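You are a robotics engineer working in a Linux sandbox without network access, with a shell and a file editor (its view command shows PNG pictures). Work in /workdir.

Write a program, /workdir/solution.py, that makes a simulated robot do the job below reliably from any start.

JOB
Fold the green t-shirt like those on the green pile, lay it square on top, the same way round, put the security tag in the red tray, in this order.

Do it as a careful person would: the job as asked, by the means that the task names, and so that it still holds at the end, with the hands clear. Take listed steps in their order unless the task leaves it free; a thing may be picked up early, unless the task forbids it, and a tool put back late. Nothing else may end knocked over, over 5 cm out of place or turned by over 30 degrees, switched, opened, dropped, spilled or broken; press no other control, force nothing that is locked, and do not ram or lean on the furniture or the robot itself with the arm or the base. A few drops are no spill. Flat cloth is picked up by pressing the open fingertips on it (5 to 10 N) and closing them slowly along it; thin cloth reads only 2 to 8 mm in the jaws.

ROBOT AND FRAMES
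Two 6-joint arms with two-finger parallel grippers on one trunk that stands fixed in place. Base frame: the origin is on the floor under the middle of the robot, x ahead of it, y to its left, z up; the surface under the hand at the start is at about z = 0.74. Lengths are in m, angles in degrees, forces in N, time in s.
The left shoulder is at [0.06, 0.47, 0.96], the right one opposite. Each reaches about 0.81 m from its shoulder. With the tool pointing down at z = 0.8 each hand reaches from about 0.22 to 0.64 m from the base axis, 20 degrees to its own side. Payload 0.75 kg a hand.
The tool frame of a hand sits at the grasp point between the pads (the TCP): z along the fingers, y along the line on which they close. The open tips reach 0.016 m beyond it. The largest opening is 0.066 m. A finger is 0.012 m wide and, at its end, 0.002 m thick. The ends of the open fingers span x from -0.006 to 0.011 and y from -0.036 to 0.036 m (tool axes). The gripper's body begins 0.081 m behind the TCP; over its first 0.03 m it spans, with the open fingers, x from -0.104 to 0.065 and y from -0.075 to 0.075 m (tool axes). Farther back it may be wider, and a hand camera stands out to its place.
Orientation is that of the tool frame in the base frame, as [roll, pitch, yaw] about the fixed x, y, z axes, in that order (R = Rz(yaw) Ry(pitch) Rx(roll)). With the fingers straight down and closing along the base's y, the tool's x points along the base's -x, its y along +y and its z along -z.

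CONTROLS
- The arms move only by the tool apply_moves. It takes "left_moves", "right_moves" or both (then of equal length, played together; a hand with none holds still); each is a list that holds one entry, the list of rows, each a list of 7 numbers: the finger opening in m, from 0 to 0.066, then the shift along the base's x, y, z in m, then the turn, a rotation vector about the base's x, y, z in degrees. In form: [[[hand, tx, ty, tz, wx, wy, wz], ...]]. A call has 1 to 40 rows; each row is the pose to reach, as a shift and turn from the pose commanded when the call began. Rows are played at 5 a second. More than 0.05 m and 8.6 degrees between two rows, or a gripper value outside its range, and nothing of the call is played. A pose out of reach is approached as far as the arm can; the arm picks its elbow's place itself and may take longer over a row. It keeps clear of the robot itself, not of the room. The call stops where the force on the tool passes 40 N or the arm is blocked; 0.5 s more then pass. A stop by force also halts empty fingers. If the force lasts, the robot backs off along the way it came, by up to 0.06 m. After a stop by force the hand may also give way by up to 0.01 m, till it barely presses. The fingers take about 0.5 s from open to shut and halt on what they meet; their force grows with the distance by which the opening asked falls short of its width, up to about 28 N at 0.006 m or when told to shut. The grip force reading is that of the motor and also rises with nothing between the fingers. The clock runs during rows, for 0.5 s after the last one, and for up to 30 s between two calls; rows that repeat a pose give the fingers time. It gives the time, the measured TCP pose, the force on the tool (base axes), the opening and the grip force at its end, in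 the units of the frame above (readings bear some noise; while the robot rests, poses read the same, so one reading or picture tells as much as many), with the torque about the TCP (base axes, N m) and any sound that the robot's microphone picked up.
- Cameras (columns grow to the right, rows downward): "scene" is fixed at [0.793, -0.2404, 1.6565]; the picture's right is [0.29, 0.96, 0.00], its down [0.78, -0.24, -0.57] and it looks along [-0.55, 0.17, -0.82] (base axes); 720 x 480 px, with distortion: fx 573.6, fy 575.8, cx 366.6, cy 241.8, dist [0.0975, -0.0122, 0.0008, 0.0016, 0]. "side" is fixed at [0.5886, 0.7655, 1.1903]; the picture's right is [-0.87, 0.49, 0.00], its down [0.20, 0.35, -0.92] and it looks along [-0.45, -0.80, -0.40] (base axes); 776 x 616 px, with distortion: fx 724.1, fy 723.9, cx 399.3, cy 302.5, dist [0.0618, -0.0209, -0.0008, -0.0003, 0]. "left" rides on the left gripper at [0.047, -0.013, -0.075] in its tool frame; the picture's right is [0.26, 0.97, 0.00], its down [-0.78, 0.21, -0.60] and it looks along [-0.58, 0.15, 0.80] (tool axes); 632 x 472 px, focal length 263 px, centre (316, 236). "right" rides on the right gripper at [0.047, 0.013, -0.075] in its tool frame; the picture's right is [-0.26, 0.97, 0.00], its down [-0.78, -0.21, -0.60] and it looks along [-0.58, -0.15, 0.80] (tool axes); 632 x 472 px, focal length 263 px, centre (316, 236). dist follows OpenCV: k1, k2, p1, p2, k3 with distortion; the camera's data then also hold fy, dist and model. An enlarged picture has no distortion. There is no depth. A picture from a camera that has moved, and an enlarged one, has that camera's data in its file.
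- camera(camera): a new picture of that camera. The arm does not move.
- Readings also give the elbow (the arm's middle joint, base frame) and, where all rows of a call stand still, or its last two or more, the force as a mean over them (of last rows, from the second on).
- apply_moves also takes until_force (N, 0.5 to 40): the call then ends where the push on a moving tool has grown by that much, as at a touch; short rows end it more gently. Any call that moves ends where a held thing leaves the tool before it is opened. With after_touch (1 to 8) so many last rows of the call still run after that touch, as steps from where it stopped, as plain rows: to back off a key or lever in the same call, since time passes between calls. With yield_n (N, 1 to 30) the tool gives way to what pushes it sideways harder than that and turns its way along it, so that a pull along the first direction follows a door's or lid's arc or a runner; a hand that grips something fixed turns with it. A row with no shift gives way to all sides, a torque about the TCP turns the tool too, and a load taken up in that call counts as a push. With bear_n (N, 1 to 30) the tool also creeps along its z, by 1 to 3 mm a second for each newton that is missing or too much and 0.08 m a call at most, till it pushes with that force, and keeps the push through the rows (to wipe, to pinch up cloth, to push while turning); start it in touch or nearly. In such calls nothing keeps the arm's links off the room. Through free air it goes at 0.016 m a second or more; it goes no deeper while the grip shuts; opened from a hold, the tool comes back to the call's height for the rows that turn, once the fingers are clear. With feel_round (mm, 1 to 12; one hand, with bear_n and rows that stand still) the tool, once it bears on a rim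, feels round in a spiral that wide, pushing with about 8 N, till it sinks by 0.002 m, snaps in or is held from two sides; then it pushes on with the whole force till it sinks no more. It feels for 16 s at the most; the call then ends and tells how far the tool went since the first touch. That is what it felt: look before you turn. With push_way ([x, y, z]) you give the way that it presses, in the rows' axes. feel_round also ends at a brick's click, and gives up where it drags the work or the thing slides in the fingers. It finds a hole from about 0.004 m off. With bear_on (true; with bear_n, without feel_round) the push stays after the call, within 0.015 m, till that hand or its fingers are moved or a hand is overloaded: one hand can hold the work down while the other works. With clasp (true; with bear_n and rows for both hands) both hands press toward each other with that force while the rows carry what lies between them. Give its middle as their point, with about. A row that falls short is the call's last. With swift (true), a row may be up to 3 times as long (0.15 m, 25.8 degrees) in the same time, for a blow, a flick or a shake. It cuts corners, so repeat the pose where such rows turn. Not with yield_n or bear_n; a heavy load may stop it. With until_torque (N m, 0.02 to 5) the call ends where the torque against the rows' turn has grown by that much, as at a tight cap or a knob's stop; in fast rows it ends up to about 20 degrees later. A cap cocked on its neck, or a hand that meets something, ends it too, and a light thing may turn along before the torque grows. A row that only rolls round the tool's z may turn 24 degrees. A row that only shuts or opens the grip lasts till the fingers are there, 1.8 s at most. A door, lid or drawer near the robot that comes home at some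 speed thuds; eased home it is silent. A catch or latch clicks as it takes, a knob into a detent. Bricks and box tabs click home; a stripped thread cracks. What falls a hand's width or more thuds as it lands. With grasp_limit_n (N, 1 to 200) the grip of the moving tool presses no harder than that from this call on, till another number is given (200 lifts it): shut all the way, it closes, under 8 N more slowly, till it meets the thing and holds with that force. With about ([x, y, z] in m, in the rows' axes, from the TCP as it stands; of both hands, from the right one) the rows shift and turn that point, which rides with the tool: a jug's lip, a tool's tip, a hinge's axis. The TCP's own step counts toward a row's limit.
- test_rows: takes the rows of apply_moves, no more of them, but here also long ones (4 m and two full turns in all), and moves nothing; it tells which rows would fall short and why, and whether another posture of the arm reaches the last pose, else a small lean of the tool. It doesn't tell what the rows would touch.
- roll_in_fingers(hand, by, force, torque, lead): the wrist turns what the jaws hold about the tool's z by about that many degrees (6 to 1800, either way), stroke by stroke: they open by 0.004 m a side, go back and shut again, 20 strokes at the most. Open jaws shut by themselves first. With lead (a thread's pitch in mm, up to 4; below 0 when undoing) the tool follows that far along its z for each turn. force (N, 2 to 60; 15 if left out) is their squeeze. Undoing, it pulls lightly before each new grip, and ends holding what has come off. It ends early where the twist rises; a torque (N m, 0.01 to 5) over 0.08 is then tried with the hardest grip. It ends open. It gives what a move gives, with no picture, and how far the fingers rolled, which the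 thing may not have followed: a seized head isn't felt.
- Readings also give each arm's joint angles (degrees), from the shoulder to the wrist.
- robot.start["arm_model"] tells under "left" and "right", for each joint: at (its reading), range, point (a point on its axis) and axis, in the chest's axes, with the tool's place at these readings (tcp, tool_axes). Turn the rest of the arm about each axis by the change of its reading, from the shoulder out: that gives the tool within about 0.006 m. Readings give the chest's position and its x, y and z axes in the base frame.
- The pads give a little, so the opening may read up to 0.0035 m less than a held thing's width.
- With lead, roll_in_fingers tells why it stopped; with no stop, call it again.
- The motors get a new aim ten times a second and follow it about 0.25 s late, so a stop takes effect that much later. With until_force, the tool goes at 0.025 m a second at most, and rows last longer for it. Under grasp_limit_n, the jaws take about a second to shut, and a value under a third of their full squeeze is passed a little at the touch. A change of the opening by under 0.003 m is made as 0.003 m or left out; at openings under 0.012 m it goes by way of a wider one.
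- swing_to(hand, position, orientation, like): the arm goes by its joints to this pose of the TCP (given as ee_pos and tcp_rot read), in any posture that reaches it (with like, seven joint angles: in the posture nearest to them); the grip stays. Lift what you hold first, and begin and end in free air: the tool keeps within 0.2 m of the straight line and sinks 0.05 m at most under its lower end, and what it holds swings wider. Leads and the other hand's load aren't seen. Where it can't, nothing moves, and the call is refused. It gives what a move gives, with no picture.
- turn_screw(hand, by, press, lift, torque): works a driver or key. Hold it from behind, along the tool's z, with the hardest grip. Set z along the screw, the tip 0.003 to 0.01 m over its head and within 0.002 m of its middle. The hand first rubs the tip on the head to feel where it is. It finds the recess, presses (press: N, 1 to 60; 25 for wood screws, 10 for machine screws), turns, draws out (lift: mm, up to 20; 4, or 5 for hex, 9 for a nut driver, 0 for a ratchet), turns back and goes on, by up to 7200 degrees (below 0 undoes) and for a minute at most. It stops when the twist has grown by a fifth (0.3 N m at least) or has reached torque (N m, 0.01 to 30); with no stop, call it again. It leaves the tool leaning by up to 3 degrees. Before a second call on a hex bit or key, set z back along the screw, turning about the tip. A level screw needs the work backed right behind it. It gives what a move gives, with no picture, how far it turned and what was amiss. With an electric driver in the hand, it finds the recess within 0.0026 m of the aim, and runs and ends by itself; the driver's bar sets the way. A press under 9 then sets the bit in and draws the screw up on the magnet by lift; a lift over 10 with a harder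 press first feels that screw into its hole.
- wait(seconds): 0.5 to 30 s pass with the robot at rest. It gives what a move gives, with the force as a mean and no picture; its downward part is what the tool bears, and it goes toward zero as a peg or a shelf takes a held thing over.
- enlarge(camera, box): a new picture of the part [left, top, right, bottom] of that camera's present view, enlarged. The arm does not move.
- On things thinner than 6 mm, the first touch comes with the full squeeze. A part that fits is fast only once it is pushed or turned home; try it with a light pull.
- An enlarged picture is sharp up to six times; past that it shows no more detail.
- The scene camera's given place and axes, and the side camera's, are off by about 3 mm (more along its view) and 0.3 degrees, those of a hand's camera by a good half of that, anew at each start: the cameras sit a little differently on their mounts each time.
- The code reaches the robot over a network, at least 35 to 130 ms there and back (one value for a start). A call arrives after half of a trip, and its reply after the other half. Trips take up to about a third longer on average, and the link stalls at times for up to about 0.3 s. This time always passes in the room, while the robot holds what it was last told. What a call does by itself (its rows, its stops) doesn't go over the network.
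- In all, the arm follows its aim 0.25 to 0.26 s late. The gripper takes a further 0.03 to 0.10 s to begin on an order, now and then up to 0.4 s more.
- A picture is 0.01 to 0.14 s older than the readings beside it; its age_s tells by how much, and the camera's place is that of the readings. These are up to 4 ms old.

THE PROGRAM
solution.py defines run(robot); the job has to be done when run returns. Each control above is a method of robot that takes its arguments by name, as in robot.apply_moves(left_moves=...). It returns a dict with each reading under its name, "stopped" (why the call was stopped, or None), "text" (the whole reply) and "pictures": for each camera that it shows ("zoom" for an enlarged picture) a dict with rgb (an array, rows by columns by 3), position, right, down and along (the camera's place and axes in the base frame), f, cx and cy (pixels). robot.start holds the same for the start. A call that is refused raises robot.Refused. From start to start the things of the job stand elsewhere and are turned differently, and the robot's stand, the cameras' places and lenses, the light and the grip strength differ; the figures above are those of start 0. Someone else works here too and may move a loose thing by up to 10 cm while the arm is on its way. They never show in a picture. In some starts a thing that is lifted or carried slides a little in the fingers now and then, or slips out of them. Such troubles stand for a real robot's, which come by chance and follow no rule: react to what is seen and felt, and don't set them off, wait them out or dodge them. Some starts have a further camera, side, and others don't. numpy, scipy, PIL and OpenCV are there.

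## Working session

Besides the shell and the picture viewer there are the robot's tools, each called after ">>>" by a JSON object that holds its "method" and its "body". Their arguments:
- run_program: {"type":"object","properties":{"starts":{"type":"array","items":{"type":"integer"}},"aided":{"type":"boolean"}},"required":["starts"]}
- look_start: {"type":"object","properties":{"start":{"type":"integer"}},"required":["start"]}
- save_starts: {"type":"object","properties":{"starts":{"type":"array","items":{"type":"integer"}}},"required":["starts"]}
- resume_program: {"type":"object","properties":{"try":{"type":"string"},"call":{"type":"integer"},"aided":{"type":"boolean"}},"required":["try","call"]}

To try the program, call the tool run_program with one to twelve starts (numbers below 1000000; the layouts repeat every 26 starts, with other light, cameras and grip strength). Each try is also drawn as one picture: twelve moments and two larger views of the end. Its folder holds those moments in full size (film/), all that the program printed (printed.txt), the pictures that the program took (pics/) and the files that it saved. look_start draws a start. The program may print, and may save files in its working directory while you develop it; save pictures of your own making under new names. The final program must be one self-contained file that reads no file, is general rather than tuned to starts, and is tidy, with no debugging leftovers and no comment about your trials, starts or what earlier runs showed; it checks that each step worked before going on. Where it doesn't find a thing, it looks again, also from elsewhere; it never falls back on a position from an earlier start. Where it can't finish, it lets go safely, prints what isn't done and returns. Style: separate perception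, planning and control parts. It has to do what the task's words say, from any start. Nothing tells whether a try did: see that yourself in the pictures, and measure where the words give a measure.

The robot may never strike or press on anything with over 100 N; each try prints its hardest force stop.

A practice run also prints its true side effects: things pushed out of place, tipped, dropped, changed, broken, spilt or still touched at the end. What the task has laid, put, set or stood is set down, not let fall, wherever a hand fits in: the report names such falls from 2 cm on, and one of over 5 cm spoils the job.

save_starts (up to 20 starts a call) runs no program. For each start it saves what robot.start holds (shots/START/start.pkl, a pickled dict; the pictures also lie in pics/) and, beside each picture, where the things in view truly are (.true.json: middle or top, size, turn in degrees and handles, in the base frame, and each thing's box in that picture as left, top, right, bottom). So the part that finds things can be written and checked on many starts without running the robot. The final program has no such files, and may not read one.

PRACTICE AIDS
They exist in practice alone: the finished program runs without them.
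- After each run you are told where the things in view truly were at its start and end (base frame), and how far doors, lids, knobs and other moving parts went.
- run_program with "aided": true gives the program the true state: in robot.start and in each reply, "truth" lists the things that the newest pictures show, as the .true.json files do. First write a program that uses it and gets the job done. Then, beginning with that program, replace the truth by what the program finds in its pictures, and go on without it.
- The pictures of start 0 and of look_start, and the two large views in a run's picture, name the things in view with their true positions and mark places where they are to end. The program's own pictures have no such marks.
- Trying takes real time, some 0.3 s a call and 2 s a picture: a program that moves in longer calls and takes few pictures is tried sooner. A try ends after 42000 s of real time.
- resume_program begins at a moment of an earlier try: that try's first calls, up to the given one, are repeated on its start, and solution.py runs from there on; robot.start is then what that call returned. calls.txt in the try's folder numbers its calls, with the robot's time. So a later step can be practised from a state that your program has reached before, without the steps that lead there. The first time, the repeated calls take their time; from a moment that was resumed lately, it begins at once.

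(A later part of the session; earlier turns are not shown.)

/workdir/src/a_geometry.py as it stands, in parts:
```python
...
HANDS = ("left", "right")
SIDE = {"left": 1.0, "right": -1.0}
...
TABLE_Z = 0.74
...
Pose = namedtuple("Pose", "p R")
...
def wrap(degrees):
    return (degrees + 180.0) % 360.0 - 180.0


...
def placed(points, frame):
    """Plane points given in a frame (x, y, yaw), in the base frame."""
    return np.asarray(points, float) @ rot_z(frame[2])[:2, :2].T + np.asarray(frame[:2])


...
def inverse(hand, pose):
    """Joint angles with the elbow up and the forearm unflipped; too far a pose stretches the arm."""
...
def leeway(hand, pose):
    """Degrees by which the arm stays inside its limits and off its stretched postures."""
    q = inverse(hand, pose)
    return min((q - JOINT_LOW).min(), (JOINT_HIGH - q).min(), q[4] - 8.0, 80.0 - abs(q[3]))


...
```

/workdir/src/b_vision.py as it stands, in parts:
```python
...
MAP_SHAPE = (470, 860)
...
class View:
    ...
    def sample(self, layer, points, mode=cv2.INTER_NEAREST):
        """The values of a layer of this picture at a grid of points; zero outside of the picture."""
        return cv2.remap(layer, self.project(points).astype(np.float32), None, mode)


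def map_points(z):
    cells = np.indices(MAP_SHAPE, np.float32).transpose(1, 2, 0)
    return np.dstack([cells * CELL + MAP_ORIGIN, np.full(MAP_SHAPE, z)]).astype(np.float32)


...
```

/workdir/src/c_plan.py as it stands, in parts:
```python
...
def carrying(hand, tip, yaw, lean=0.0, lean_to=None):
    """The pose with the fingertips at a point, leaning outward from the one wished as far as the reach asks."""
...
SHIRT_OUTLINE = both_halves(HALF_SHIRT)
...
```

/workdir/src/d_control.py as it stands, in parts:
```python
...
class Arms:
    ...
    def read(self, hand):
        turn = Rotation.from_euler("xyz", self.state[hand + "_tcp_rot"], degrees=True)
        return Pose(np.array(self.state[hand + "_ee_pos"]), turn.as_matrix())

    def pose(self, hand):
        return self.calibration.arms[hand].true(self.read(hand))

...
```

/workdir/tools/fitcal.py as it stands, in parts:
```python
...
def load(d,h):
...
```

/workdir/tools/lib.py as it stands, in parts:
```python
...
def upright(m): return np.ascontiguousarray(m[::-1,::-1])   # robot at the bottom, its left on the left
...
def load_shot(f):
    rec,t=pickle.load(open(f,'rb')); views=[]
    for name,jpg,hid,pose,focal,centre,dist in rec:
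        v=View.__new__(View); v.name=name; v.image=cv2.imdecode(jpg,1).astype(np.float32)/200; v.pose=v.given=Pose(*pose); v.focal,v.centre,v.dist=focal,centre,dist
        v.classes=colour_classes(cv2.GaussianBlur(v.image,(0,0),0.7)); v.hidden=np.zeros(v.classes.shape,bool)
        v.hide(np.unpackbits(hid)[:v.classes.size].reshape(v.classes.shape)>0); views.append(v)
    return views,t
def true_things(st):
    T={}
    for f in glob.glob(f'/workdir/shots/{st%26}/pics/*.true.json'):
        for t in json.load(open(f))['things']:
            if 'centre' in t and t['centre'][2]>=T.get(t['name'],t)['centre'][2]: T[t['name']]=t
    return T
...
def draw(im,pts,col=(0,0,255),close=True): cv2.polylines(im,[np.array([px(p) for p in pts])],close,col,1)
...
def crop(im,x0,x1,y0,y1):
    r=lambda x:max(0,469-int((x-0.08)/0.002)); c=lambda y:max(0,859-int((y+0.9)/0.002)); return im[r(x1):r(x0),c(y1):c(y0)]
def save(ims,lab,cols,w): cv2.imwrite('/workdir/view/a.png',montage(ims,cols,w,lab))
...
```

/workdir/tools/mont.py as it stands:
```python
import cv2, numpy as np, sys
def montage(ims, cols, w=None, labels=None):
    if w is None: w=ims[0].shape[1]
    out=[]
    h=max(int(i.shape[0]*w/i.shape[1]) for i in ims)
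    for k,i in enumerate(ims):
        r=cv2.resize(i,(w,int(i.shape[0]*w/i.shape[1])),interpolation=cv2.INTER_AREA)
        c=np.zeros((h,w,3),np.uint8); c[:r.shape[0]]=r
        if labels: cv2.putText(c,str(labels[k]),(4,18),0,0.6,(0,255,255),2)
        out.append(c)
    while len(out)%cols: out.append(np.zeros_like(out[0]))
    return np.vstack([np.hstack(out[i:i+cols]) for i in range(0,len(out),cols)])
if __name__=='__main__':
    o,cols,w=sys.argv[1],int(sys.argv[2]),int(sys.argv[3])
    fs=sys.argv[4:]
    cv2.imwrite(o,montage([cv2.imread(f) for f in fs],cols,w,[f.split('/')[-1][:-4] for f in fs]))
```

```bash
cd /workdir && cat dev/hooks.py dev/dbg.py tools/seq.py tools/lib.py tools/mock.py tools/show.py; ls runs | tail -30; ls runs/009_start7; cat runs/009_start7/calls.txt | head -120
```

```text
import traceback
def _wrap(cls,name,before=None,after=None):
    f=getattr(cls,name)
    def g(self,*a,**k):
        if before: before(self,*a,**k)
        r=f(self,*a,**k)
        if after: after(self,r,*a,**k)
        return r
    setattr(cls,name,g)
STAGE=['start']
def _stage(n): 
    def b(self,*a,**k): STAGE[0]=n; trace('==',n)
    return b
for _n,_t in (('fetch','fetch'),('stretch','stretch'),('lay_by_hem','flat'),('fold_sides','side'),('fold_half','half'),('lay_on_pile','pile')): _wrap(Job,_n,before=_stage(_t))
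def _cl(self,r,views):
    shot(STAGE[0]+('1' if len(views)==1 else ''),views,lines=[r.outline[::3]] if r else []); state('seen',self.arms)
_wrap(Job,'cloth_in',after=_cl)
_wrap(Job,'survey',after=lambda s,r: trace('cal',s.calibration.error,'edges',s.near_edge,s.left_edge,'place',s.place,'pile',s.pile,'tray',s.tray,'tag',s.tag))
_wrap(Hands,'pinch',before=lambda s,p,o: trace('pinch',*[f'{q.hand} {q.spot} {q.yaw:.0f} {q.lean:.0f}' for q in p]),after=lambda s,r,*a: state('pinched',s.arms))
_wrap(Hands,'carry',after=lambda s,r,*a,**k: state('carried',s.arms))
_wrap(Job,'look_at_pile',after=lambda s,r:(shot('onpile',r,lines=[rectangle(*PILE_SIZE,s.pile)],z=PILE_TOP+0.01),state('onpile',s.arms)))
_wrap(Job,'hanging',after=lambda s,r:[s.eyes.view(n) for n in s.eyes.fixed])
_wrap(Cloth,'fit',after=lambda s,r,*a,**k: trace('fit',r,'share',round(s.share(placed(SHIRT_OUTLINE,r)),3),'hem',round(s.near_end(r),3)))
JOB=[None]
_wrap(Job,'__init__',after=lambda s,r,*a: JOB.__setitem__(0,s))
_run=run
def run(robot):
    robot=spy(robot)
    try: _run(robot)
    except Exception: trace(traceback.format_exc()); print(traceback.format_exc()[-300:])
import pickle, time
np.set_printoptions(precision=3, suppress=True, linewidth=200)
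class Spy:
    def __init__(s,robot):
        s.r=robot; s.start=robot.start; s.Refused=robot.Refused; s.n=0; s.truth=robot.start.get('truth'); s.t0=time.time(); s.time=robot.start.get('time_s',0)
    def __getattr__(s,name):
        def f(**k):
            r=getattr(s.r,name)(**k); s.n+=1
            if r.get('truth'): s.truth=r['truth']
            s.time=r.get('time_s',s.time); s.last=r
            if r.get('stopped'): trace('STOP',name,r['stopped'])
            return r
        return f
    def shirt(s):
        for t in s.truth or []:
            if t['name']=='green t-shirt': s._s=t
        return getattr(s,'_s',None)
SPY=None
def trace(*a):
    with open('trace.txt','a') as f: print(f'[{SPY.n} {SPY.time:.0f}s {time.time()-SPY.t0:.0f}r]',*a,file=f)
def spy(robot):
    global SPY; SPY=Spy(robot); return SPY
def state(tag,arms):
    t=SPY.shirt()
    trace(tag,*[f"{h[0]}{arms.tip(h)} w{arms.width(h)*1000:.1f}/{arms.state[h+'_gripper_force']:.0f} Fz{arms.state[h+'_wrist_force'][2]}" for h in HANDS],
      *(['\n      own',*t['own_corners'],'neck',t['neck'],'open',t['lies_open'],'top',t['top_z']] if t else []))
def bgr(img): return np.clip(img[:,:,::-1]*225,0,255).astype(np.uint8)
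def upright(m): return np.ascontiguousarray(m[::-1,::-1])
def px(p): c=cells_of(p); return (int(round(MAP_SHAPE[1]-1-c[1])),int(round(MAP_SHAPE[0]-1-c[0])))
NSHOT=[0]
def shot(tag,views,marks=(),lines=(),z=TABLE_Z+0.005):
    im=upright(bgr(top_picture([v for v in views if v.name in HANDS] or views,z))).copy(); t=SPY.shirt()
    if t:
        for i,c in enumerate(t['own_corners']+[t['neck']]): cv2.putText(im,'0123n'[i],np.array(px(c[:2]))+[-4,4],0,0.4,(255,0,255),1)
    for m in marks: cv2.circle(im,px(m[:2]),4,(0,0,255),1)
    for l in lines: cv2.polylines(im,[np.array([px(p) for p in l])],True,(255,0,0),1)
    NSHOT[0]+=1; name=f'm{SPY.n:03d}_{tag}'
    cv2.imwrite(name+'.png',im)
    pickle.dump(([(v.name,cv2.imencode('.jpg',np.clip(v.image*200,0,255).astype(np.uint8),[1,97,cv2.IMWRITE_JPEG_SAMPLING_FACTOR,cv2.IMWRITE_JPEG_SAMPLING_FACTOR_444])[1],np.packbits(v.hidden),tuple(v.pose),v.focal,v.centre,v.dist) for v in views],t),open(name+'.pkl','wb'))
"""seq.py run[,run] [w] [tags] : one row of top views per start"""
import sys; exec(open('/workdir/tools/lib.py').read())
import fnmatch
w=int(sys.argv[2]) if len(sys.argv)>2 else 170; tags=sys.argv[3].split(',') if len(sys.argv)>3 else ['*']
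rows=[]
for d in sum([bystart(f'/workdir/runs/{r}'+('' if 'start' in r else '_*')) for r in sys.argv[1].split(',')],[]):
    tr=open(d+'/trace.txt').read(); y0=float(tr.split('place [')[1].split()[1]); pl=[float(x) for x in tr.split('pile [')[1].split(']')[0].split()]; row=[]
    for f in sorted(glob.glob(d+'/m*.png')):
        tag=f.split('/')[-1][5:-4]
        if tag=='start' or not any(fnmatch.fnmatch(tag,t) for t in tags): continue
        im=cv2.imread(f); im=crop(im,pl[0]-.2,pl[0]+.2,pl[1]-.2,pl[1]+.2) if 'pile' in tag else crop(im,0.2,0.78,y0-0.29,y0+0.29)
        im=cv2.resize(im,(w,w),interpolation=cv2.INTER_AREA); cv2.putText(im,d.split('start')[-1]+' '+f.split('/')[-1][1:-4],(2,12),0,0.4,(0,0,200),1); row.append(im)
    if row: rows.append(row)
n=min(max(map(len,rows)),1900//w); out=[]
for r in rows:
    for k in range(0,len(r),n): out.append(np.hstack(r[k:k+n]+[np.zeros((w,w,3),np.uint8)]*(n-len(r[k:k+n]))))
cv2.imwrite('/workdir/view/a.png',np.vstack(out))
import glob,sys,pickle,json
sys.path.insert(0,'/workdir/tools')
from mont import montage
for _f in sorted(glob.glob('/workdir/src/*.py')): exec(compile(open(_f).read(),_f,'exec'))
np.set_printoptions(precision=3,suppress=True,linewidth=200)
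def bgr(img): return np.clip(img[:,:,::-1]*225,0,255).astype(np.uint8)
def upright(m): return np.ascontiguousarray(m[::-1,::-1])   # robot at the bottom, its left on the left
def px(p): c=cells_of(p); return (int(round(MAP_SHAPE[1]-1-c[1])),int(round(MAP_SHAPE[0]-1-c[0])))
class _R:
    def __init__(s,start): s.start=start
def load_survey(d):
    rec,T=pickle.load(open(d+'/survey.pkl','rb')); st=int(d.split('start')[-1]); s0=pickle.load(open(f'/workdir/shots/{st%26}/start.pkl','rb'))
    cal=Calibration(); eyes=Eyes(_R(s0),None,cal)
    views=[View(n,p,Pose(*r) if r else None) for n,p,r in rec]
    eyes.learn_fingers(views); return views,cal,eyes,T
def load_shot(f):
    rec,t=pickle.load(open(f,'rb')); views=[]
    for name,jpg,hid,pose,focal,centre,dist in rec:
        v=View.__new__(View); v.name=name; v.image=cv2.imdecode(jpg,1).astype(np.float32)/200; v.pose=v.given=Pose(*pose); v.focal,v.centre,v.dist=focal,centre,dist
        v.classes=colour_classes(cv2.GaussianBlur(v.image,(0,0),0.7)); v.hidden=np.zeros(v.classes.shape,bool)
        v.hide(np.unpackbits(hid)[:v.classes.size].reshape(v.classes.shape)>0); views.append(v)
    return views,t
def true_things(st):
    T={}
    for f in glob.glob(f'/workdir/shots/{st%26}/pics/*.true.json'):
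        for t in json.load(open(f))['things']:
            if 'centre' in t and t['centre'][2]>=T.get(t['name'],t)['centre'][2]: T[t['name']]=t
    return T
def canvas(views,z=TABLE_Z+0.004): return upright(bgr(top_picture([v for v in views if v.name in HANDS] or views,z))).copy()
def draw(im,pts,col=(0,0,255),close=True): cv2.polylines(im,[np.array([px(p) for p in pts])],close,col,1)
def dot(im,p,col=(0,0,255)): cv2.circle(im,px(p[:2]),3,col,-1)
def crop(im,x0,x1,y0,y1):
    r=lambda x:max(0,469-int((x-0.08)/0.002)); c=lambda y:max(0,859-int((y+0.9)/0.002)); return im[r(x1):r(x0),c(y1):c(y0)]
def save(ims,lab,cols,w): cv2.imwrite('/workdir/view/a.png',montage(ims,cols,w,lab))
def bystart(pat): return sorted(glob.glob(pat),key=lambda d:(d.split('_start')[0],int(d.split('start')[1].split('/')[0]),d))
"""Plays solution.py on an ideal robot with canned pictures: catches Python errors and row limits."""
import pickle,sys,os,json,glob,numpy as np
from scipy.spatial.transform import Rotation as Ro
st=int(sys.argv[1]) if len(sys.argv)>1 else 0
G={}; exec(compile(open('/workdir/solution.py').read(),'solution.py','exec'),G)
rec,T=pickle.load(open(glob.glob(f'/workdir/runs/006_start{st}/survey.pkl')[0],'rb'))
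class M:
    class Refused(Exception): pass
    def __init__(s):
        s.start=pickle.load(open(f'/workdir/shots/{st}/start.pkl','rb')); s.s={k:v for k,v in s.start.items() if k!='pictures'}; s.rec=list(rec); s.t=0
        s.truth=json.load(open(f'/workdir/shots/{st}/pics/000_scene.true.json'))['things']; s.start['truth']=s.truth; s.last={}
    def camera(s,camera):
        for i,r in enumerate(s.rec):
            if r[0]==camera: s.last[camera]=s.rec.pop(i)[1]; break
        else:
            if camera in ('left','right'): return {'pictures':{camera:s.render(camera)},'truth':s.truth}
        return {'pictures':{camera:s.last.get(camera,s.start['pictures'].get(camera))},'truth':s.truth}
    def render(s,h):
        J=G['JOB'][0]; p=dict(s.start['pictures'][h]); R0=Ro.from_euler('xyz',s.start[h+'_tcp_rot'],degrees=True).as_matrix(); R=Ro.from_euler('xyz',s.s[h+'_tcp_rot'],degrees=True).as_matrix()
        p['position']=np.array(s.s[h+'_ee_pos'])+R@R0.T@(np.array(p['position'])-s.start[h+'_ee_pos'])
        for k in ('right','down','along'): p[k]=R@R0.T@np.array(p[k])
        v=G['View'](h,p,J.arms.read(h)); v.pose=J.calibration.camera(v); st_=G['STAGE'][0]; P=J.place; placed=G['placed']; H=G['HALF_SHIRT']; hold=bool(J.hands.holding); z=0.744
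        if s.stage!=st_: s.stage=st_; s.n=0
        if s.held and not hold: s.n+=1
        s.held=hold; fo=np.array([(-0.014,0),(0,0.045),(-0.03,0.095),(-0.43,0.095),(-0.43,0)]); bh=G['both_halves']; c=np.array(s.truth[0]['centre'][:2])
        heap=np.array([(0.07,0.1),(0.03,0.1),(-0.05,0.1),(-0.1,-0.05),(0.05,-0.1),(0.05,0.06)])
        if st_=='start': poly=heap+c
        elif st_=='fetch': poly=heap+(c if s.n==0 and not s.moved else [0.4,-0.06])
        elif st_=='stretch': poly=np.array([(0.48,0.27),(0.56,0.06),(0.42,-0.12),(0.37,-0.06)])+[0,P[1]] if hold else bh(np.array([(0.62,0.24),(0.54,0.2),(0.54,0.157),(0.35,0.157)]))+[0,P[1]]
        elif st_=='flat' : poly=placed(bh(H),P)
        elif st_=='side': poly=placed([bh(H),np.vstack([np.vstack([fo[:3],[(-0.25,0.095),(-0.4,0.135),(-0.43,0.1)],fo[4:]]),H[::-1]*[1,-1]]),np.vstack([fo,H[::-1]*[1,-1]]),bh(fo)][min(s.rel,3)],P)
        elif st_=='half': poly=placed(bh(fo if hold or not s.rel else np.maximum(fo,[-0.225,-1])),(0.6,P[1],0))
        else: poly=placed(bh(np.maximum(fo,[-0.225,-1]))+[0.114,0],J.pile); z=0.81
        import cv2
        im=np.full(p['rgb'].shape,210,np.uint8); loc=(np.column_stack([G['along_path'](np.vstack([poly,poly[:1]])),np.full(len(G['along_path'](np.vstack([poly,poly[:1]]))),z)])-v.pose.p)@v.pose.R
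        cv2.fillPoly(im,[(loc[:,:2]/np.maximum(loc[:,2:],0.02)*v.focal+v.centre).astype(np.int32)],(60,130,80)); p['rgb']=im; return p
    stage=None; held=False; n=0; moved=False; rel=0; rstage=None
    def apply_moves(s,**k):
        n=set()
        if s.rstage!=G['STAGE'][0]: s.rstage=G['STAGE'][0]; s.rel=0
        if 'bear_n' in k: s.rel+=1; s.moved=True
        for h in ('left','right'):
            if h+'_moves' in k:
                rows=np.array(k[h+'_moves'][0]); n.add(len(rows)); assert 1<=len(rows)<=40
                P=np.vstack([np.zeros(3),rows[:,1:4]]); R=Ro.from_rotvec(np.vstack([np.zeros(3),rows[:,4:]]),degrees=True)
                assert np.linalg.norm(np.diff(P,axis=0),axis=1).max()<=0.05 and np.degrees((R[1:]*R[:-1].inv()).magnitude()).max()<=8.6 and 0<=rows[:,0].min() and rows[:,0].max()<=0.066
                p0=np.array(s.s[h+'_ee_pos']); R0=Ro.from_euler('xyz',s.s[h+'_tcp_rot'],degrees=True)
                bad=[(i,round(G['leeway'](h,G['Pose'](p0+P[i],(R[i]*R0).as_matrix())))) for i in range(1,len(P))]; bad=[b for b in bad if b[1]<-1]
                if bad: print('reach',G['STAGE'][0],h,(p0+P[-1]).round(2),bad[:6])
                s.s[h+'_ee_pos']=list(p0+P[-1]); s.s[h+'_tcp_rot']=list((R[-1]*R0).as_euler('xyz',degrees=True)); s.s[h+'_width']=max(rows[-1,0],0.004); s.s[h+'_gripper_force']=28*(rows[-1,0]==0)
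        assert len(n)==1; s.t+=0.2*n.pop()+0.6
        return dict(s.s,stopped=None,time_s=s.t,text='')
    def wait(s,seconds): s.t+=seconds; return dict(s.s,stopped=None,time_s=s.t,text='')
os.makedirs('/tmp/mock',exist_ok=True); os.chdir('/tmp/mock'); os.system('rm -f /tmp/mock/*'); m=M(); G['run'](m); print('ok',m.t)
"""show.py run pattern [cols] [width] [x0 x1 y0 y1]: montage of cropped top views"""
import sys,glob,cv2,numpy as np,os
sys.path.insert(0,'/workdir/tools')
from mont import montage
run,pats=sys.argv[1],sys.argv[2].split(',')
cols=int(sys.argv[3]) if len(sys.argv)>3 else 4; w=int(sys.argv[4]) if len(sys.argv)>4 else 450
x0,x1,y0,y1=map(float,sys.argv[5:9]) if len(sys.argv)>8 else (0.14,0.86,-0.45,0.45)
ims=[];lab=[]
for d in sorted(sum([glob.glob(f'/workdir/runs/{r}*' if not r[-1].isdigit() or 'start' not in r else f'/workdir/runs/{r}') for r in run.split(',')],[]),key=lambda d:(d.split('_start')[0],int(d.split('start')[-1]))):
    fs=[]
    for p in pats:
        last=p.endswith('$'); m=sorted(glob.glob(f'{d}/m???_{p.rstrip("$")}.png')); fs+=m[-1:] if last else m
    for f in sorted(set(fs)):
        im=cv2.imread(f); r=lambda x:max(0,469-int((x-0.08)/0.002)); c=lambda y:max(0,859-int((y+0.9)/0.002))
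        ims.append(im[r(x1):r(x0),c(y1):c(y0)]); lab.append(d.split('start')[-1]+' '+os.path.basename(f)[1:-4])
cv2.imwrite('/workdir/view/a.png',montage(ims,cols,w,lab)); print(len(ims))
006_start17
006_start18
006_start20
006_start23
006_start3
006_start4
006_start6
006_start8
007_start0
007_start18
007_start25
007_start4
008_start0
008_start13
008_start14
008_start2
008_start22
008_start24
008_start5
008_start7
009_start0
009_start12
009_start14
009_start15
009_start16
009_start2
009_start22
009_start23
009_start7
009_start8
calls.txt
film
film.png
m028_start.pkl
m028_start.png
m035_stretch1.pkl
m035_stretch1.png
m047_stretch.pkl
m047_stretch.png
m061_flat.pkl
m061_flat.png
m075_flat.pkl
m075_flat.png
m087_side.pkl
m087_side.png
m099_side.pkl
m099_side.png
m111_side.pkl
m111_side.png
m123_side.pkl
m123_side.png
m130_half1.pkl
m130_half1.png
m139_half.pkl
m139_half.png
m152_onpile.pkl
m152_onpile.png
pics
printed.txt
solution.py
trace.txt
1 1.9 s apply_moves
2 2.0 s camera
3 2.1 s camera
4 4.3 s apply_moves
5 4.3 s camera
6 4.4 s camera
7 6.7 s apply_moves
8 6.8 s camera
9 6.9 s camera
10 8.7 s apply_moves
11 8.7 s camera
12 8.8 s camera
13 8.9 s camera
14 9.0 s camera
15 11.2 s apply_moves
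16 11.2 s camera
17 11.3 s camera
18 14.3 s apply_moves
19 14.4 s camera
20 14.4 s camera
21 16.5 s apply_moves
22 16.6 s camera
23 16.7 s camera
24 24.1 s apply_moves
25 25.5 s apply_moves
26 28.2 s apply_moves
27 29.8 s apply_moves
28 31.4 s apply_moves
29 38.5 s apply_moves
30 38.6 s camera
31 40.0 s apply_moves
32 47.6 s apply_moves
33 53.3 s apply_moves
34 55.3 s apply_moves
35 55.4 s camera
36 57.8 s apply_moves
37 57.8 s camera
38 59.2 s apply_moves
39 62.8 s apply_moves
40 68.1 s apply_moves
41 70.4 s apply_moves
42 73.1 s apply_moves
43 73.1 s camera
44 73.2 s camera
45 74.9 s apply_moves
46 75.0 s camera
47 75.1 s camera
48 79.6 s apply_moves
49 79.7 s camera
50 79.8 s camera
51 81.2 s apply_moves
52 88.8 s apply_moves
53 96.0 s apply_moves
54 97.0 s apply_moves
55 98.3 s apply_moves
56 101.7 s apply_moves
57 101.8 s camera
58 101.8 s camera
59 103.8 s apply_moves
60 103.8 s camera
61 103.9 s camera
62 108.4 s apply_moves
63 108.5 s camera
64 108.5 s camera
65 109.9 s apply_moves
66 112.5 s apply_moves
67 120.0 s apply_moves
68 121.0 s apply_moves
69 123.6 s apply_moves
70 126.8 s apply_moves
71 126.8 s camera
72 126.9 s camera
73 128.6 s apply_moves
74 128.6 s camera
75 128.7 s camera
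76 132.0 s apply_moves
77 132.1 s camera
78 133.5 s apply_moves
79 140.5 s apply_moves
80 143.1 s apply_moves
81 145.3 s apply_moves
82 147.9 s apply_moves
83 148.0 s camera
84 148.1 s camera
85 149.9 s apply_moves
86 149.9 s camera
87 150.0 s camera
88 152.9 s apply_moves
89 152.9 s camera
90 154.3 s apply_moves
91 156.3 s apply_moves
92 158.1 s apply_moves
93 164.6 s apply_moves
94 166.6 s apply_moves
95 166.7 s camera
96 166.8 s camera
97 168.6 s apply_moves
98 168.6 s camera
99 168.7 s camera
100 171.5 s apply_moves
101 171.5 s camera
102 172.9 s apply_moves
103 175.1 s apply_moves
104 177.9 s apply_moves
105 180.8 s apply_moves
106 183.4 s apply_moves
107 183.4 s camera
108 183.5 s camera
109 185.3 s apply_moves
110 185.4 s camera
111 185.5 s camera
112 188.4 s apply_moves
113 188.5 s camera
114 189.9 s apply_moves
115 192.4 s apply_moves
116 194.2 s apply_moves
117 196.4 s apply_moves
118 198.3 s apply_moves
119 198.4 s camera
120 198.5 s camera
```

View /workdir/start0/pics/000_scene.png

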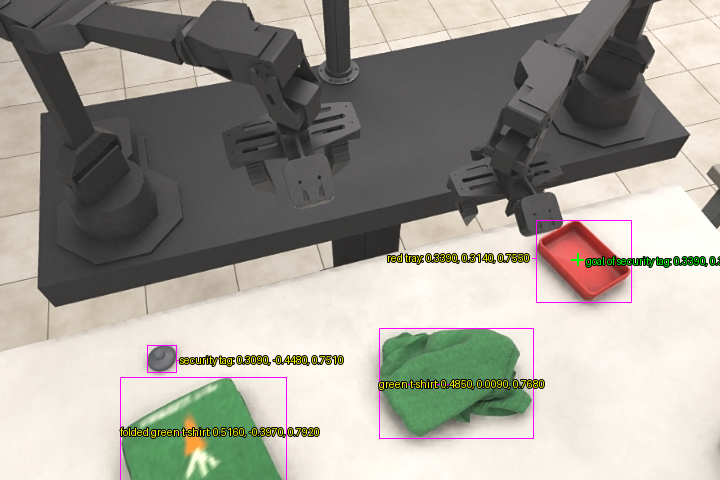

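View /workdir/runs/009_start7/film.png

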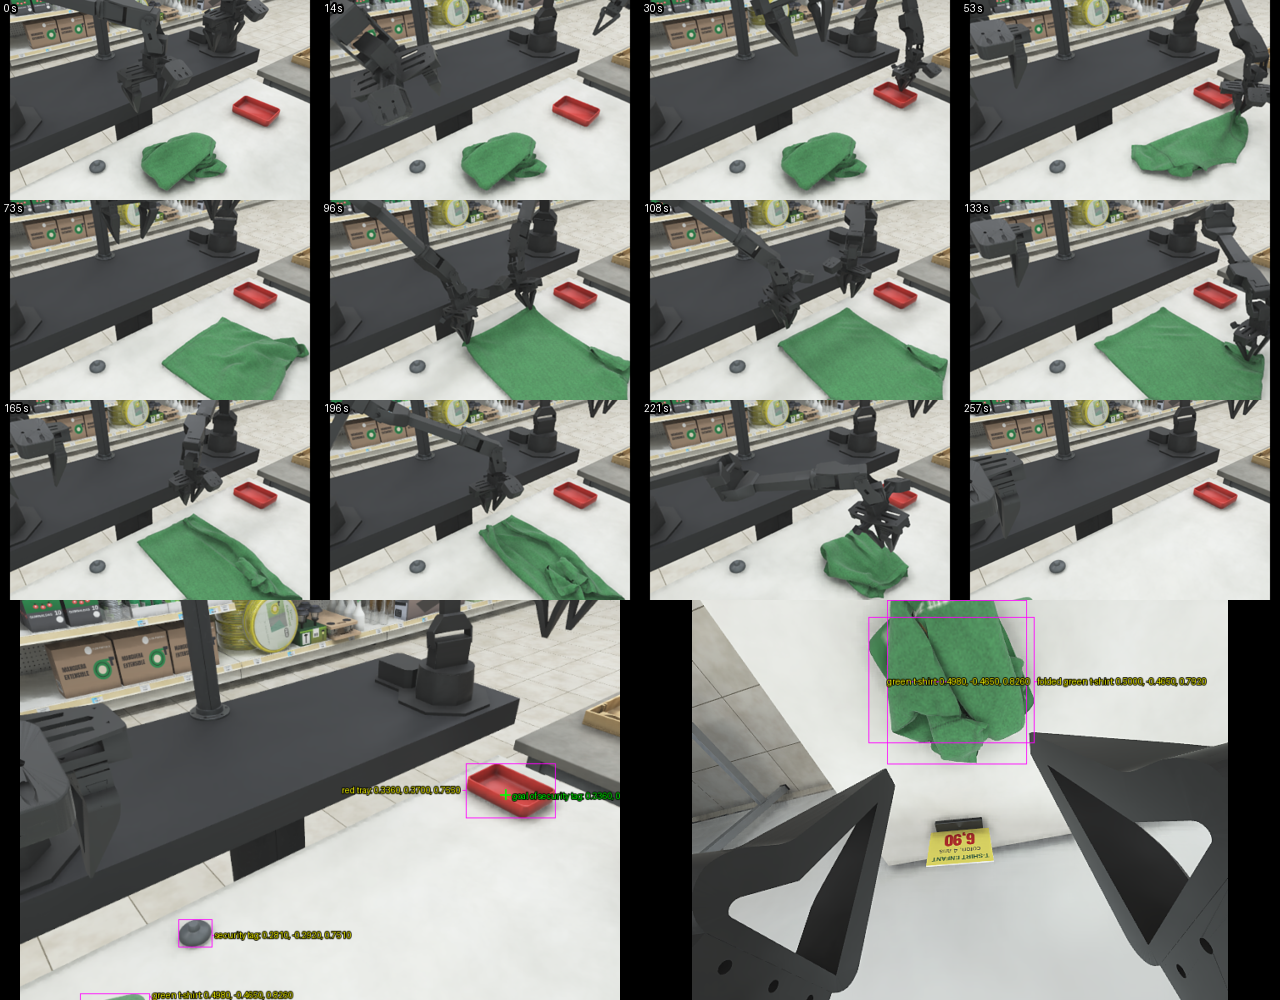

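```bash
cd /workdir && python3 tools/seq.py 009_start0,009_start2,009_start7,009_start8,009_start12,009_start14,009_start16 260 stretch1,stretch,flat && python3 - <<'E'
exec(open('/workdir/tools/lib.py').read())
for s in range(26):
    T=true_things(s)
    p=T['folded green t-shirt']; print(s,'pile',np.round(p['centre'][:2],2),round(wrap(p.get('turn_deg',p.get('yaw',0))+90)) if 1 else '', 'tag',np.round(T['security tag']['centre'][:2],2),'tray',np.round(T['red tray']['centre'][:2],2),'heap',np.round(T['green t-shirt']['centre'][:2],2),'A',np.round(T['green t-shirt']['own_corners'][2][:2],2),[ (k,np.round(v['centre'][:2],2).tolist()) for k,v in T.items() if k not in('folded green t-shirt','security tag','red tray','green t-shirt') and 'goal' not in k and v['centre'][0]<1.0 and abs(v['centre'][1])<0.8][:2])
print(p)
E
```

```text
0 pile [ 0.52 -0.4 ] 12 tag [ 0.31 -0.45] tray [0.34 0.31] heap [0.48 0.01] A [0.55 0.07] []Traceback (most recent call last):
  File "<stdin>", line 4, in <module>
KeyError: 'folded green t-shirt'
```

View /workdir/view/a.png

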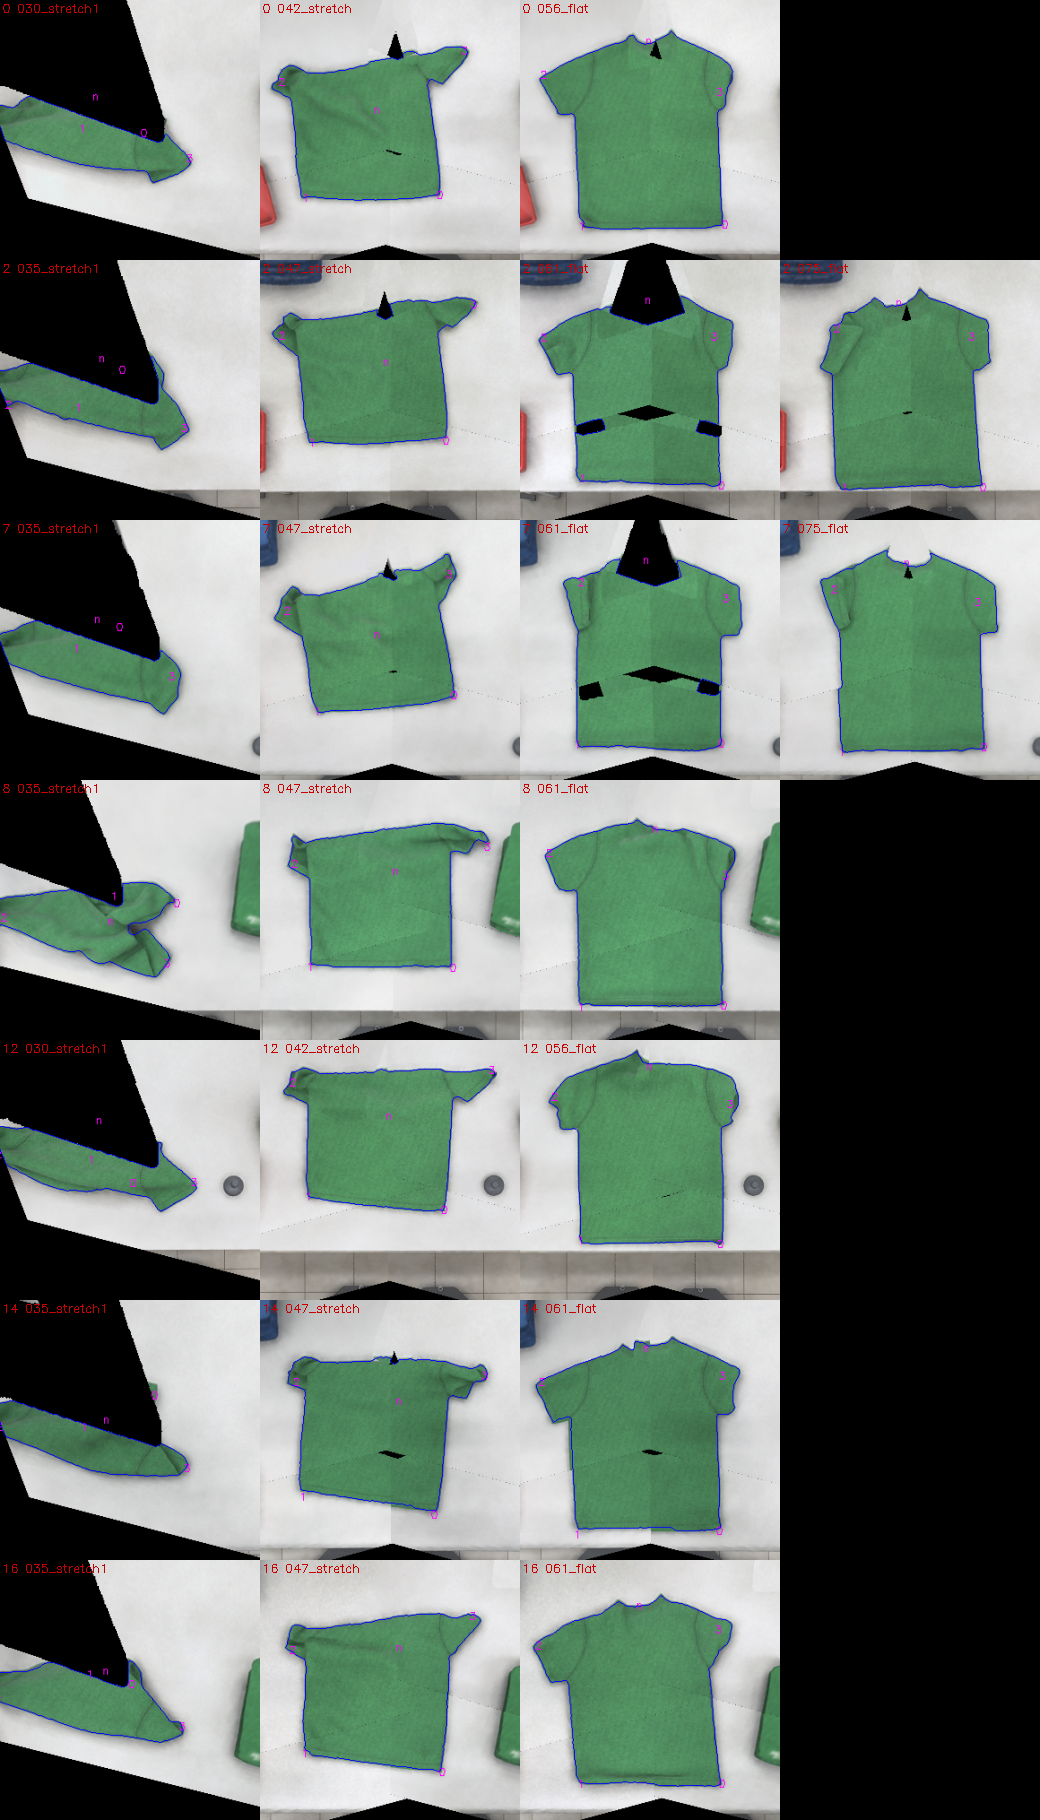

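```bash
cd /workdir && python3 tools/seq.py 009_start0,009_start2,009_start7,009_start14,009_start16 270 side,half,onpile && python3 - <<'E'
exec(open('/workdir/tools/lib.py').read())
for s in range(26):
    T=true_things(s)
    g=lambda n:np.round(T[n]['centre'][:2],2) if n in T else None
    p=T.get('folded green t-shirt',{})
    print(s,'pile',g('folded green t-shirt'),[round(wrap(v+90)) for k,v in p.items() if 'turn' in k or 'yaw' in k],'tag',g('security tag'),'tray',g('red tray'),'heap',g('green t-shirt'),'A',np.round(T['green t-shirt']['own_corners'][2][:2],2) if 'green t-shirt' in T else None,'blue',g('folded blue t-shirt'))
print(true_things(0).keys(), true_things(0)['folded green t-shirt'])
E
```

```text
0 pile [ 0.52 -0.4 ] [12] tag [ 0.31 -0.45] tray [0.34 0.31] heap [0.48 0.01] A [0.55 0.07] blue None
1 pile None [] tag [ 0.37 -0.26] tray [0.41 0.34] heap [0.4  0.12] A [0.49 0.15] blue None
2 pile [ 0.57 -0.53] [-16] tag [ 0.32 -0.43] tray [0.49 0.14] heap [ 0.47 -0.16] A [ 0.51 -0.09] blue None
3 pile [ 0.5  -0.59] [14] tag [ 0.32 -0.41] tray [0.35 0.11] heap [ 0.41 -0.12] A [ 0.45 -0.04] blue None
4 pile [ 0.49 -0.5 ] [14] tag [ 0.27 -0.6 ] tray [0.48 0.2 ] heap [ 0.43 -0.16] A [ 0.51 -0.12] blue None
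5 pile None [] tag [ 0.3  -0.31] tray [0.42 0.19] heap [ 0.51 -0.09] A [ 0.56 -0.02] blue None
6 pile [ 0.56 -0.21] [19] tag [ 0.28 -0.38] tray None heap [0.47 0.17] A [0.55 0.2 ] blue None
7 pile [ 0.5  -0.46] [16] tag [ 0.28 -0.29] tray [0.4  0.28] heap [ 0.42 -0.09] A [ 0.5  -0.04] blue None
8 pile [ 0.53 -0.17] [-9] tag [ 0.48 -0.38] tray [0.5  0.41] heap [0.49 0.22] A [0.56 0.27] blue None
9 pile [ 0.56 -0.5 ] [-20] tag [ 0.32 -0.51] tray [0.39 0.11] heap [ 0.51 -0.21] A [ 0.57 -0.14] blue None
10 pile [ 0.5  -0.31] [21] tag [ 0.3 -0.2] tray [0.42 0.32] heap [0.39 0.04] A [0.45 0.1 ] blue None
11 pile None [] tag [ 0.33 -0.28] tray [0.39 0.24] heap [ 0.52 -0.09] A [ 0.58 -0.04] blue None
12 pile [ 0.55 -0.34] [18] tag [ 0.46 -0.17] tray [0.46 0.42] heap [0.55 0.16] A [0.58 0.24] blue None
13 pile [ 0.59 -0.43] [-11] tag [ 0.27 -0.41] tray [0.48 0.16] heap [ 0.48 -0.13] A [ 0.55 -0.08] blue None
14 pile [ 0.54 -0.5 ] [11] tag [ 0.35 -0.37] tray [0.38 0.2 ] heap [ 0.42 -0.07] A [0.46 0.01] blue None
15 pile None [] tag [ 0.5  -0.38] tray [0.48 0.25] heap [ 0.6 -0.1] A [ 0.66 -0.04] blue None
16 pile [ 0.42 -0.18] [-11] tag [ 0.35 -0.38] tray [0.38 0.36] heap [0.46 0.15] A [0.53 0.21] blue None
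17 pile [ 0.59 -0.64] [17] tag [ 0.33 -0.4 ] tray [0.41 0.15] heap [ 0.55 -0.18] A [ 0.63 -0.15] blue None
18 pile [ 0.4  -0.45] [6] tag [ 0.31 -0.28] tray [0.45 0.27] heap [0.37 0.03] A [0.44 0.08] blue None
19 pile None [] tag [ 0.28 -0.28] tray [0.37 0.26] heap [ 0.46 -0.09] A [ 0.52 -0.02] blue None
20 pile [ 0.63 -0.2 ] [-8] tag [ 0.41 -0.15] tray [0.38 0.38] heap [0.51 0.15] A [0.56 0.23] blue None
21 pile [ 0.56 -0.39] [-25] tag [ 0.34 -0.25] tray [0.34 0.28] heap [0.5  0.03] A [0.54 0.1 ] blue None
22 pile [ 0.58 -0.39] [-5] tag [ 0.4  -0.48] tray [0.5  0.25] heap [ 0.43 -0.07] A [0.47 0.  ] blue None
23 pile [ 0.54 -0.5 ] [-8] tag [ 0.3  -0.43] tray [0.35 0.06] heap [ 0.48 -0.19] A [ 0.56 -0.15] blue None
24 pile [ 0.45 -0.36] [29] tag [ 0.26 -0.44] tray [0.37 0.3 ] heap [0.45 0.07] A [0.53 0.11] blue None
25 pile [ 0.52 -0.43] [-28] tag [ 0.32 -0.34] tray [0.38 0.26] heap [0.44 0.06] A [0.5  0.13] blue None
dict_keys(['green t-shirt', 'security tag', 'red tray', 'folded green t-shirt']) {'name': 'folded green t-shirt', 'centre': [0.516, -0.397, 0.792], 'size': [0.189, 0.229, 0.021], 'yaw': -78.0, 'tilt': 0, 'foot_top_z': [0.782, 0.802]}
```

View /workdir/view/a.png

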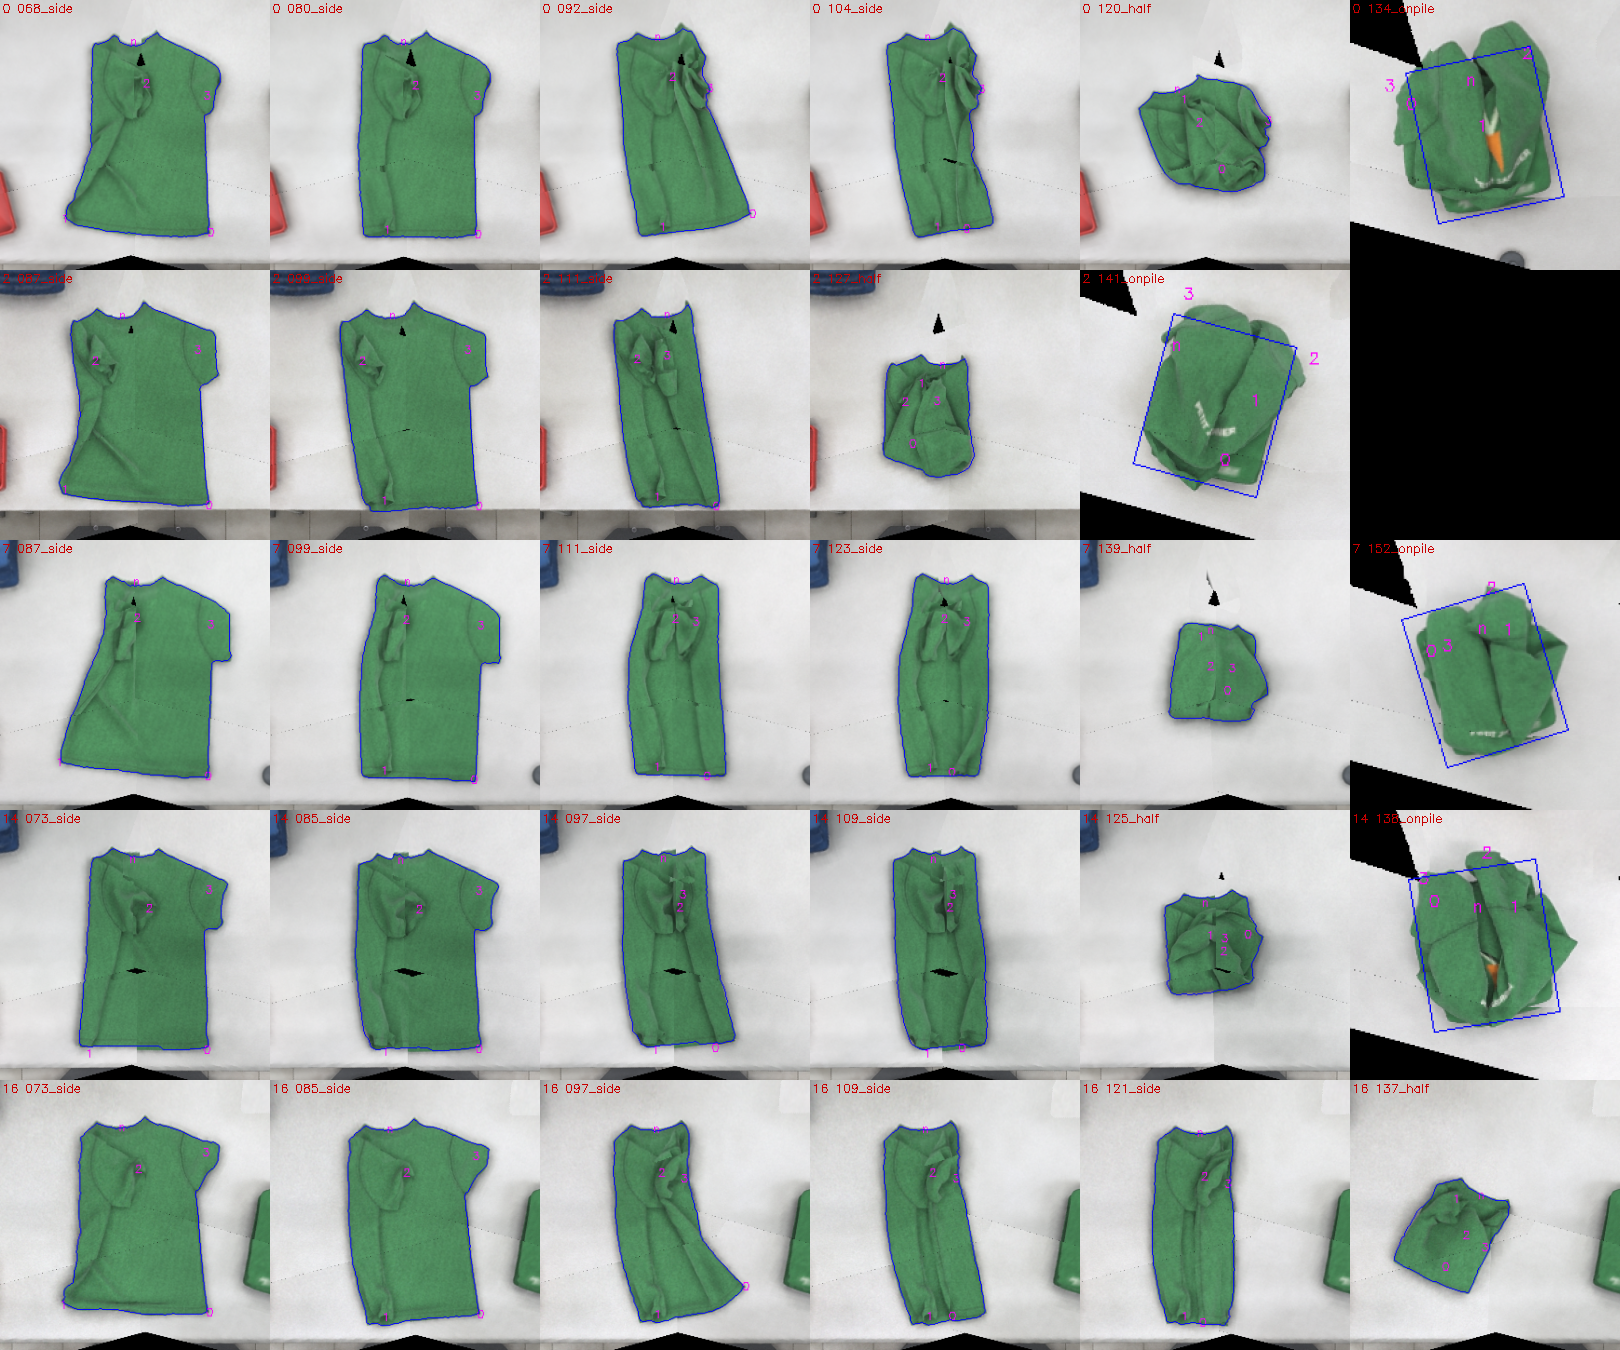

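```bash
cd /workdir
cat > /tmp/cov.py <<'E'
exec(open('/workdir/tools/lib.py').read())
views,t=load_shot('/workdir/runs/009_start7/m075_flat.pkl')
s0=pickle.load(open('/workdir/shots/7/start.pkl','rb'))
def cam(h,pose):
    v=[v for v in views if v.name==h][0]; import copy; v=copy.copy(v); p=s0['pictures'][h]
    R0=Rotation.from_euler('xyz',s0[h+'_tcp_rot'],degrees=True).as_matrix(); Rc=np.column_stack([p[k] for k in('right','down','along')])
    v.pose=Pose(pose.p+pose.R@R0.T@(np.array(p['position'])-s0[h+'_ee_pos']),pose.R@R0.T@Rc); return v
ims=[];lab=[]
pts=map_points(TABLE_Z)
for name,poses in {
 'side0':[(h,(0.47,0.2*SIDE[h],1.09),-90*SIDE[h],0) for h in HANDS],
 'side10':[(h,(0.47,0.19*SIDE[h],1.1),-90*SIDE[h],10) for h in HANDS],
 'side75':[(h,(0.47,0.19*SIDE[h],1.1),-75*SIDE[h],8) for h in HANDS],
 'side105':[(h,(0.47,0.19*SIDE[h],1.1),-105*SIDE[h],8) for h in HANDS],
 'r1':[('right',(0.47,-0.19,1.1),90,10)],
 'r2':[('right',(0.45,-0.45,1.1),0,0)]}.items():
    im=np.zeros(MAP_SHAPE+(3,),np.uint8)
    for i,(h,tip,yaw,lean) in enumerate(poses):
        p=carrying(h,np.array(tip),yaw,lean); v=cam(h,p); print(name,h,inverse(h,p).round(),round(leeway(h,p)),p.R[:,2])
        im[:,:,i+1]=200*v.sample((~v.hidden).astype(np.uint8),pts)
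    im=upright(im).copy(); draw(im,placed(SHIRT_OUTLINE,(0.69,0,0)),(255,255,255)); ims.append(crop(im,0.1,1.0,-0.7,0.5)); lab.append(name)
save(ims,lab,3,480)
E
python3 /tmp/cov.py
```

```text
side0 left [-33.  36.  27.   0. 117.  57.] 5 [ 0.  0. -1.]
side0 right [ 33.  36.  27.   0. 117. -57.] 5 [ 0.  0. -1.]
side10 left [-31.  30.  35.  -9. 109.  56.] 13 [ 0.    -0.174 -0.985]
side10 right [ 31.  30.  35.   9. 109. -56.] 13 [ 0.     0.174 -0.985]
side75 left [-32.  30.  36.  -6. 108.  41.] 14 [ 0.036 -0.134 -0.99 ]
side75 right [ 32.  30.  36.   6. 108. -41.] 14 [ 0.036  0.134 -0.99 ]
side105 left [-31.  36.  24.  -9. 117.  70.] 5 [-0.036 -0.134 -0.99 ]
side105 right [ 31.  36.  24.   9. 117. -70.] 5 [-0.036  0.134 -0.99 ]
r1 right [ 31.  30.  35.   9. 109. -56.] 13 [ 0.     0.174 -0.985]
r2 right [  3.   7.  70.   0. 103.   3.] 19 [ 0.  0. -1.]
```

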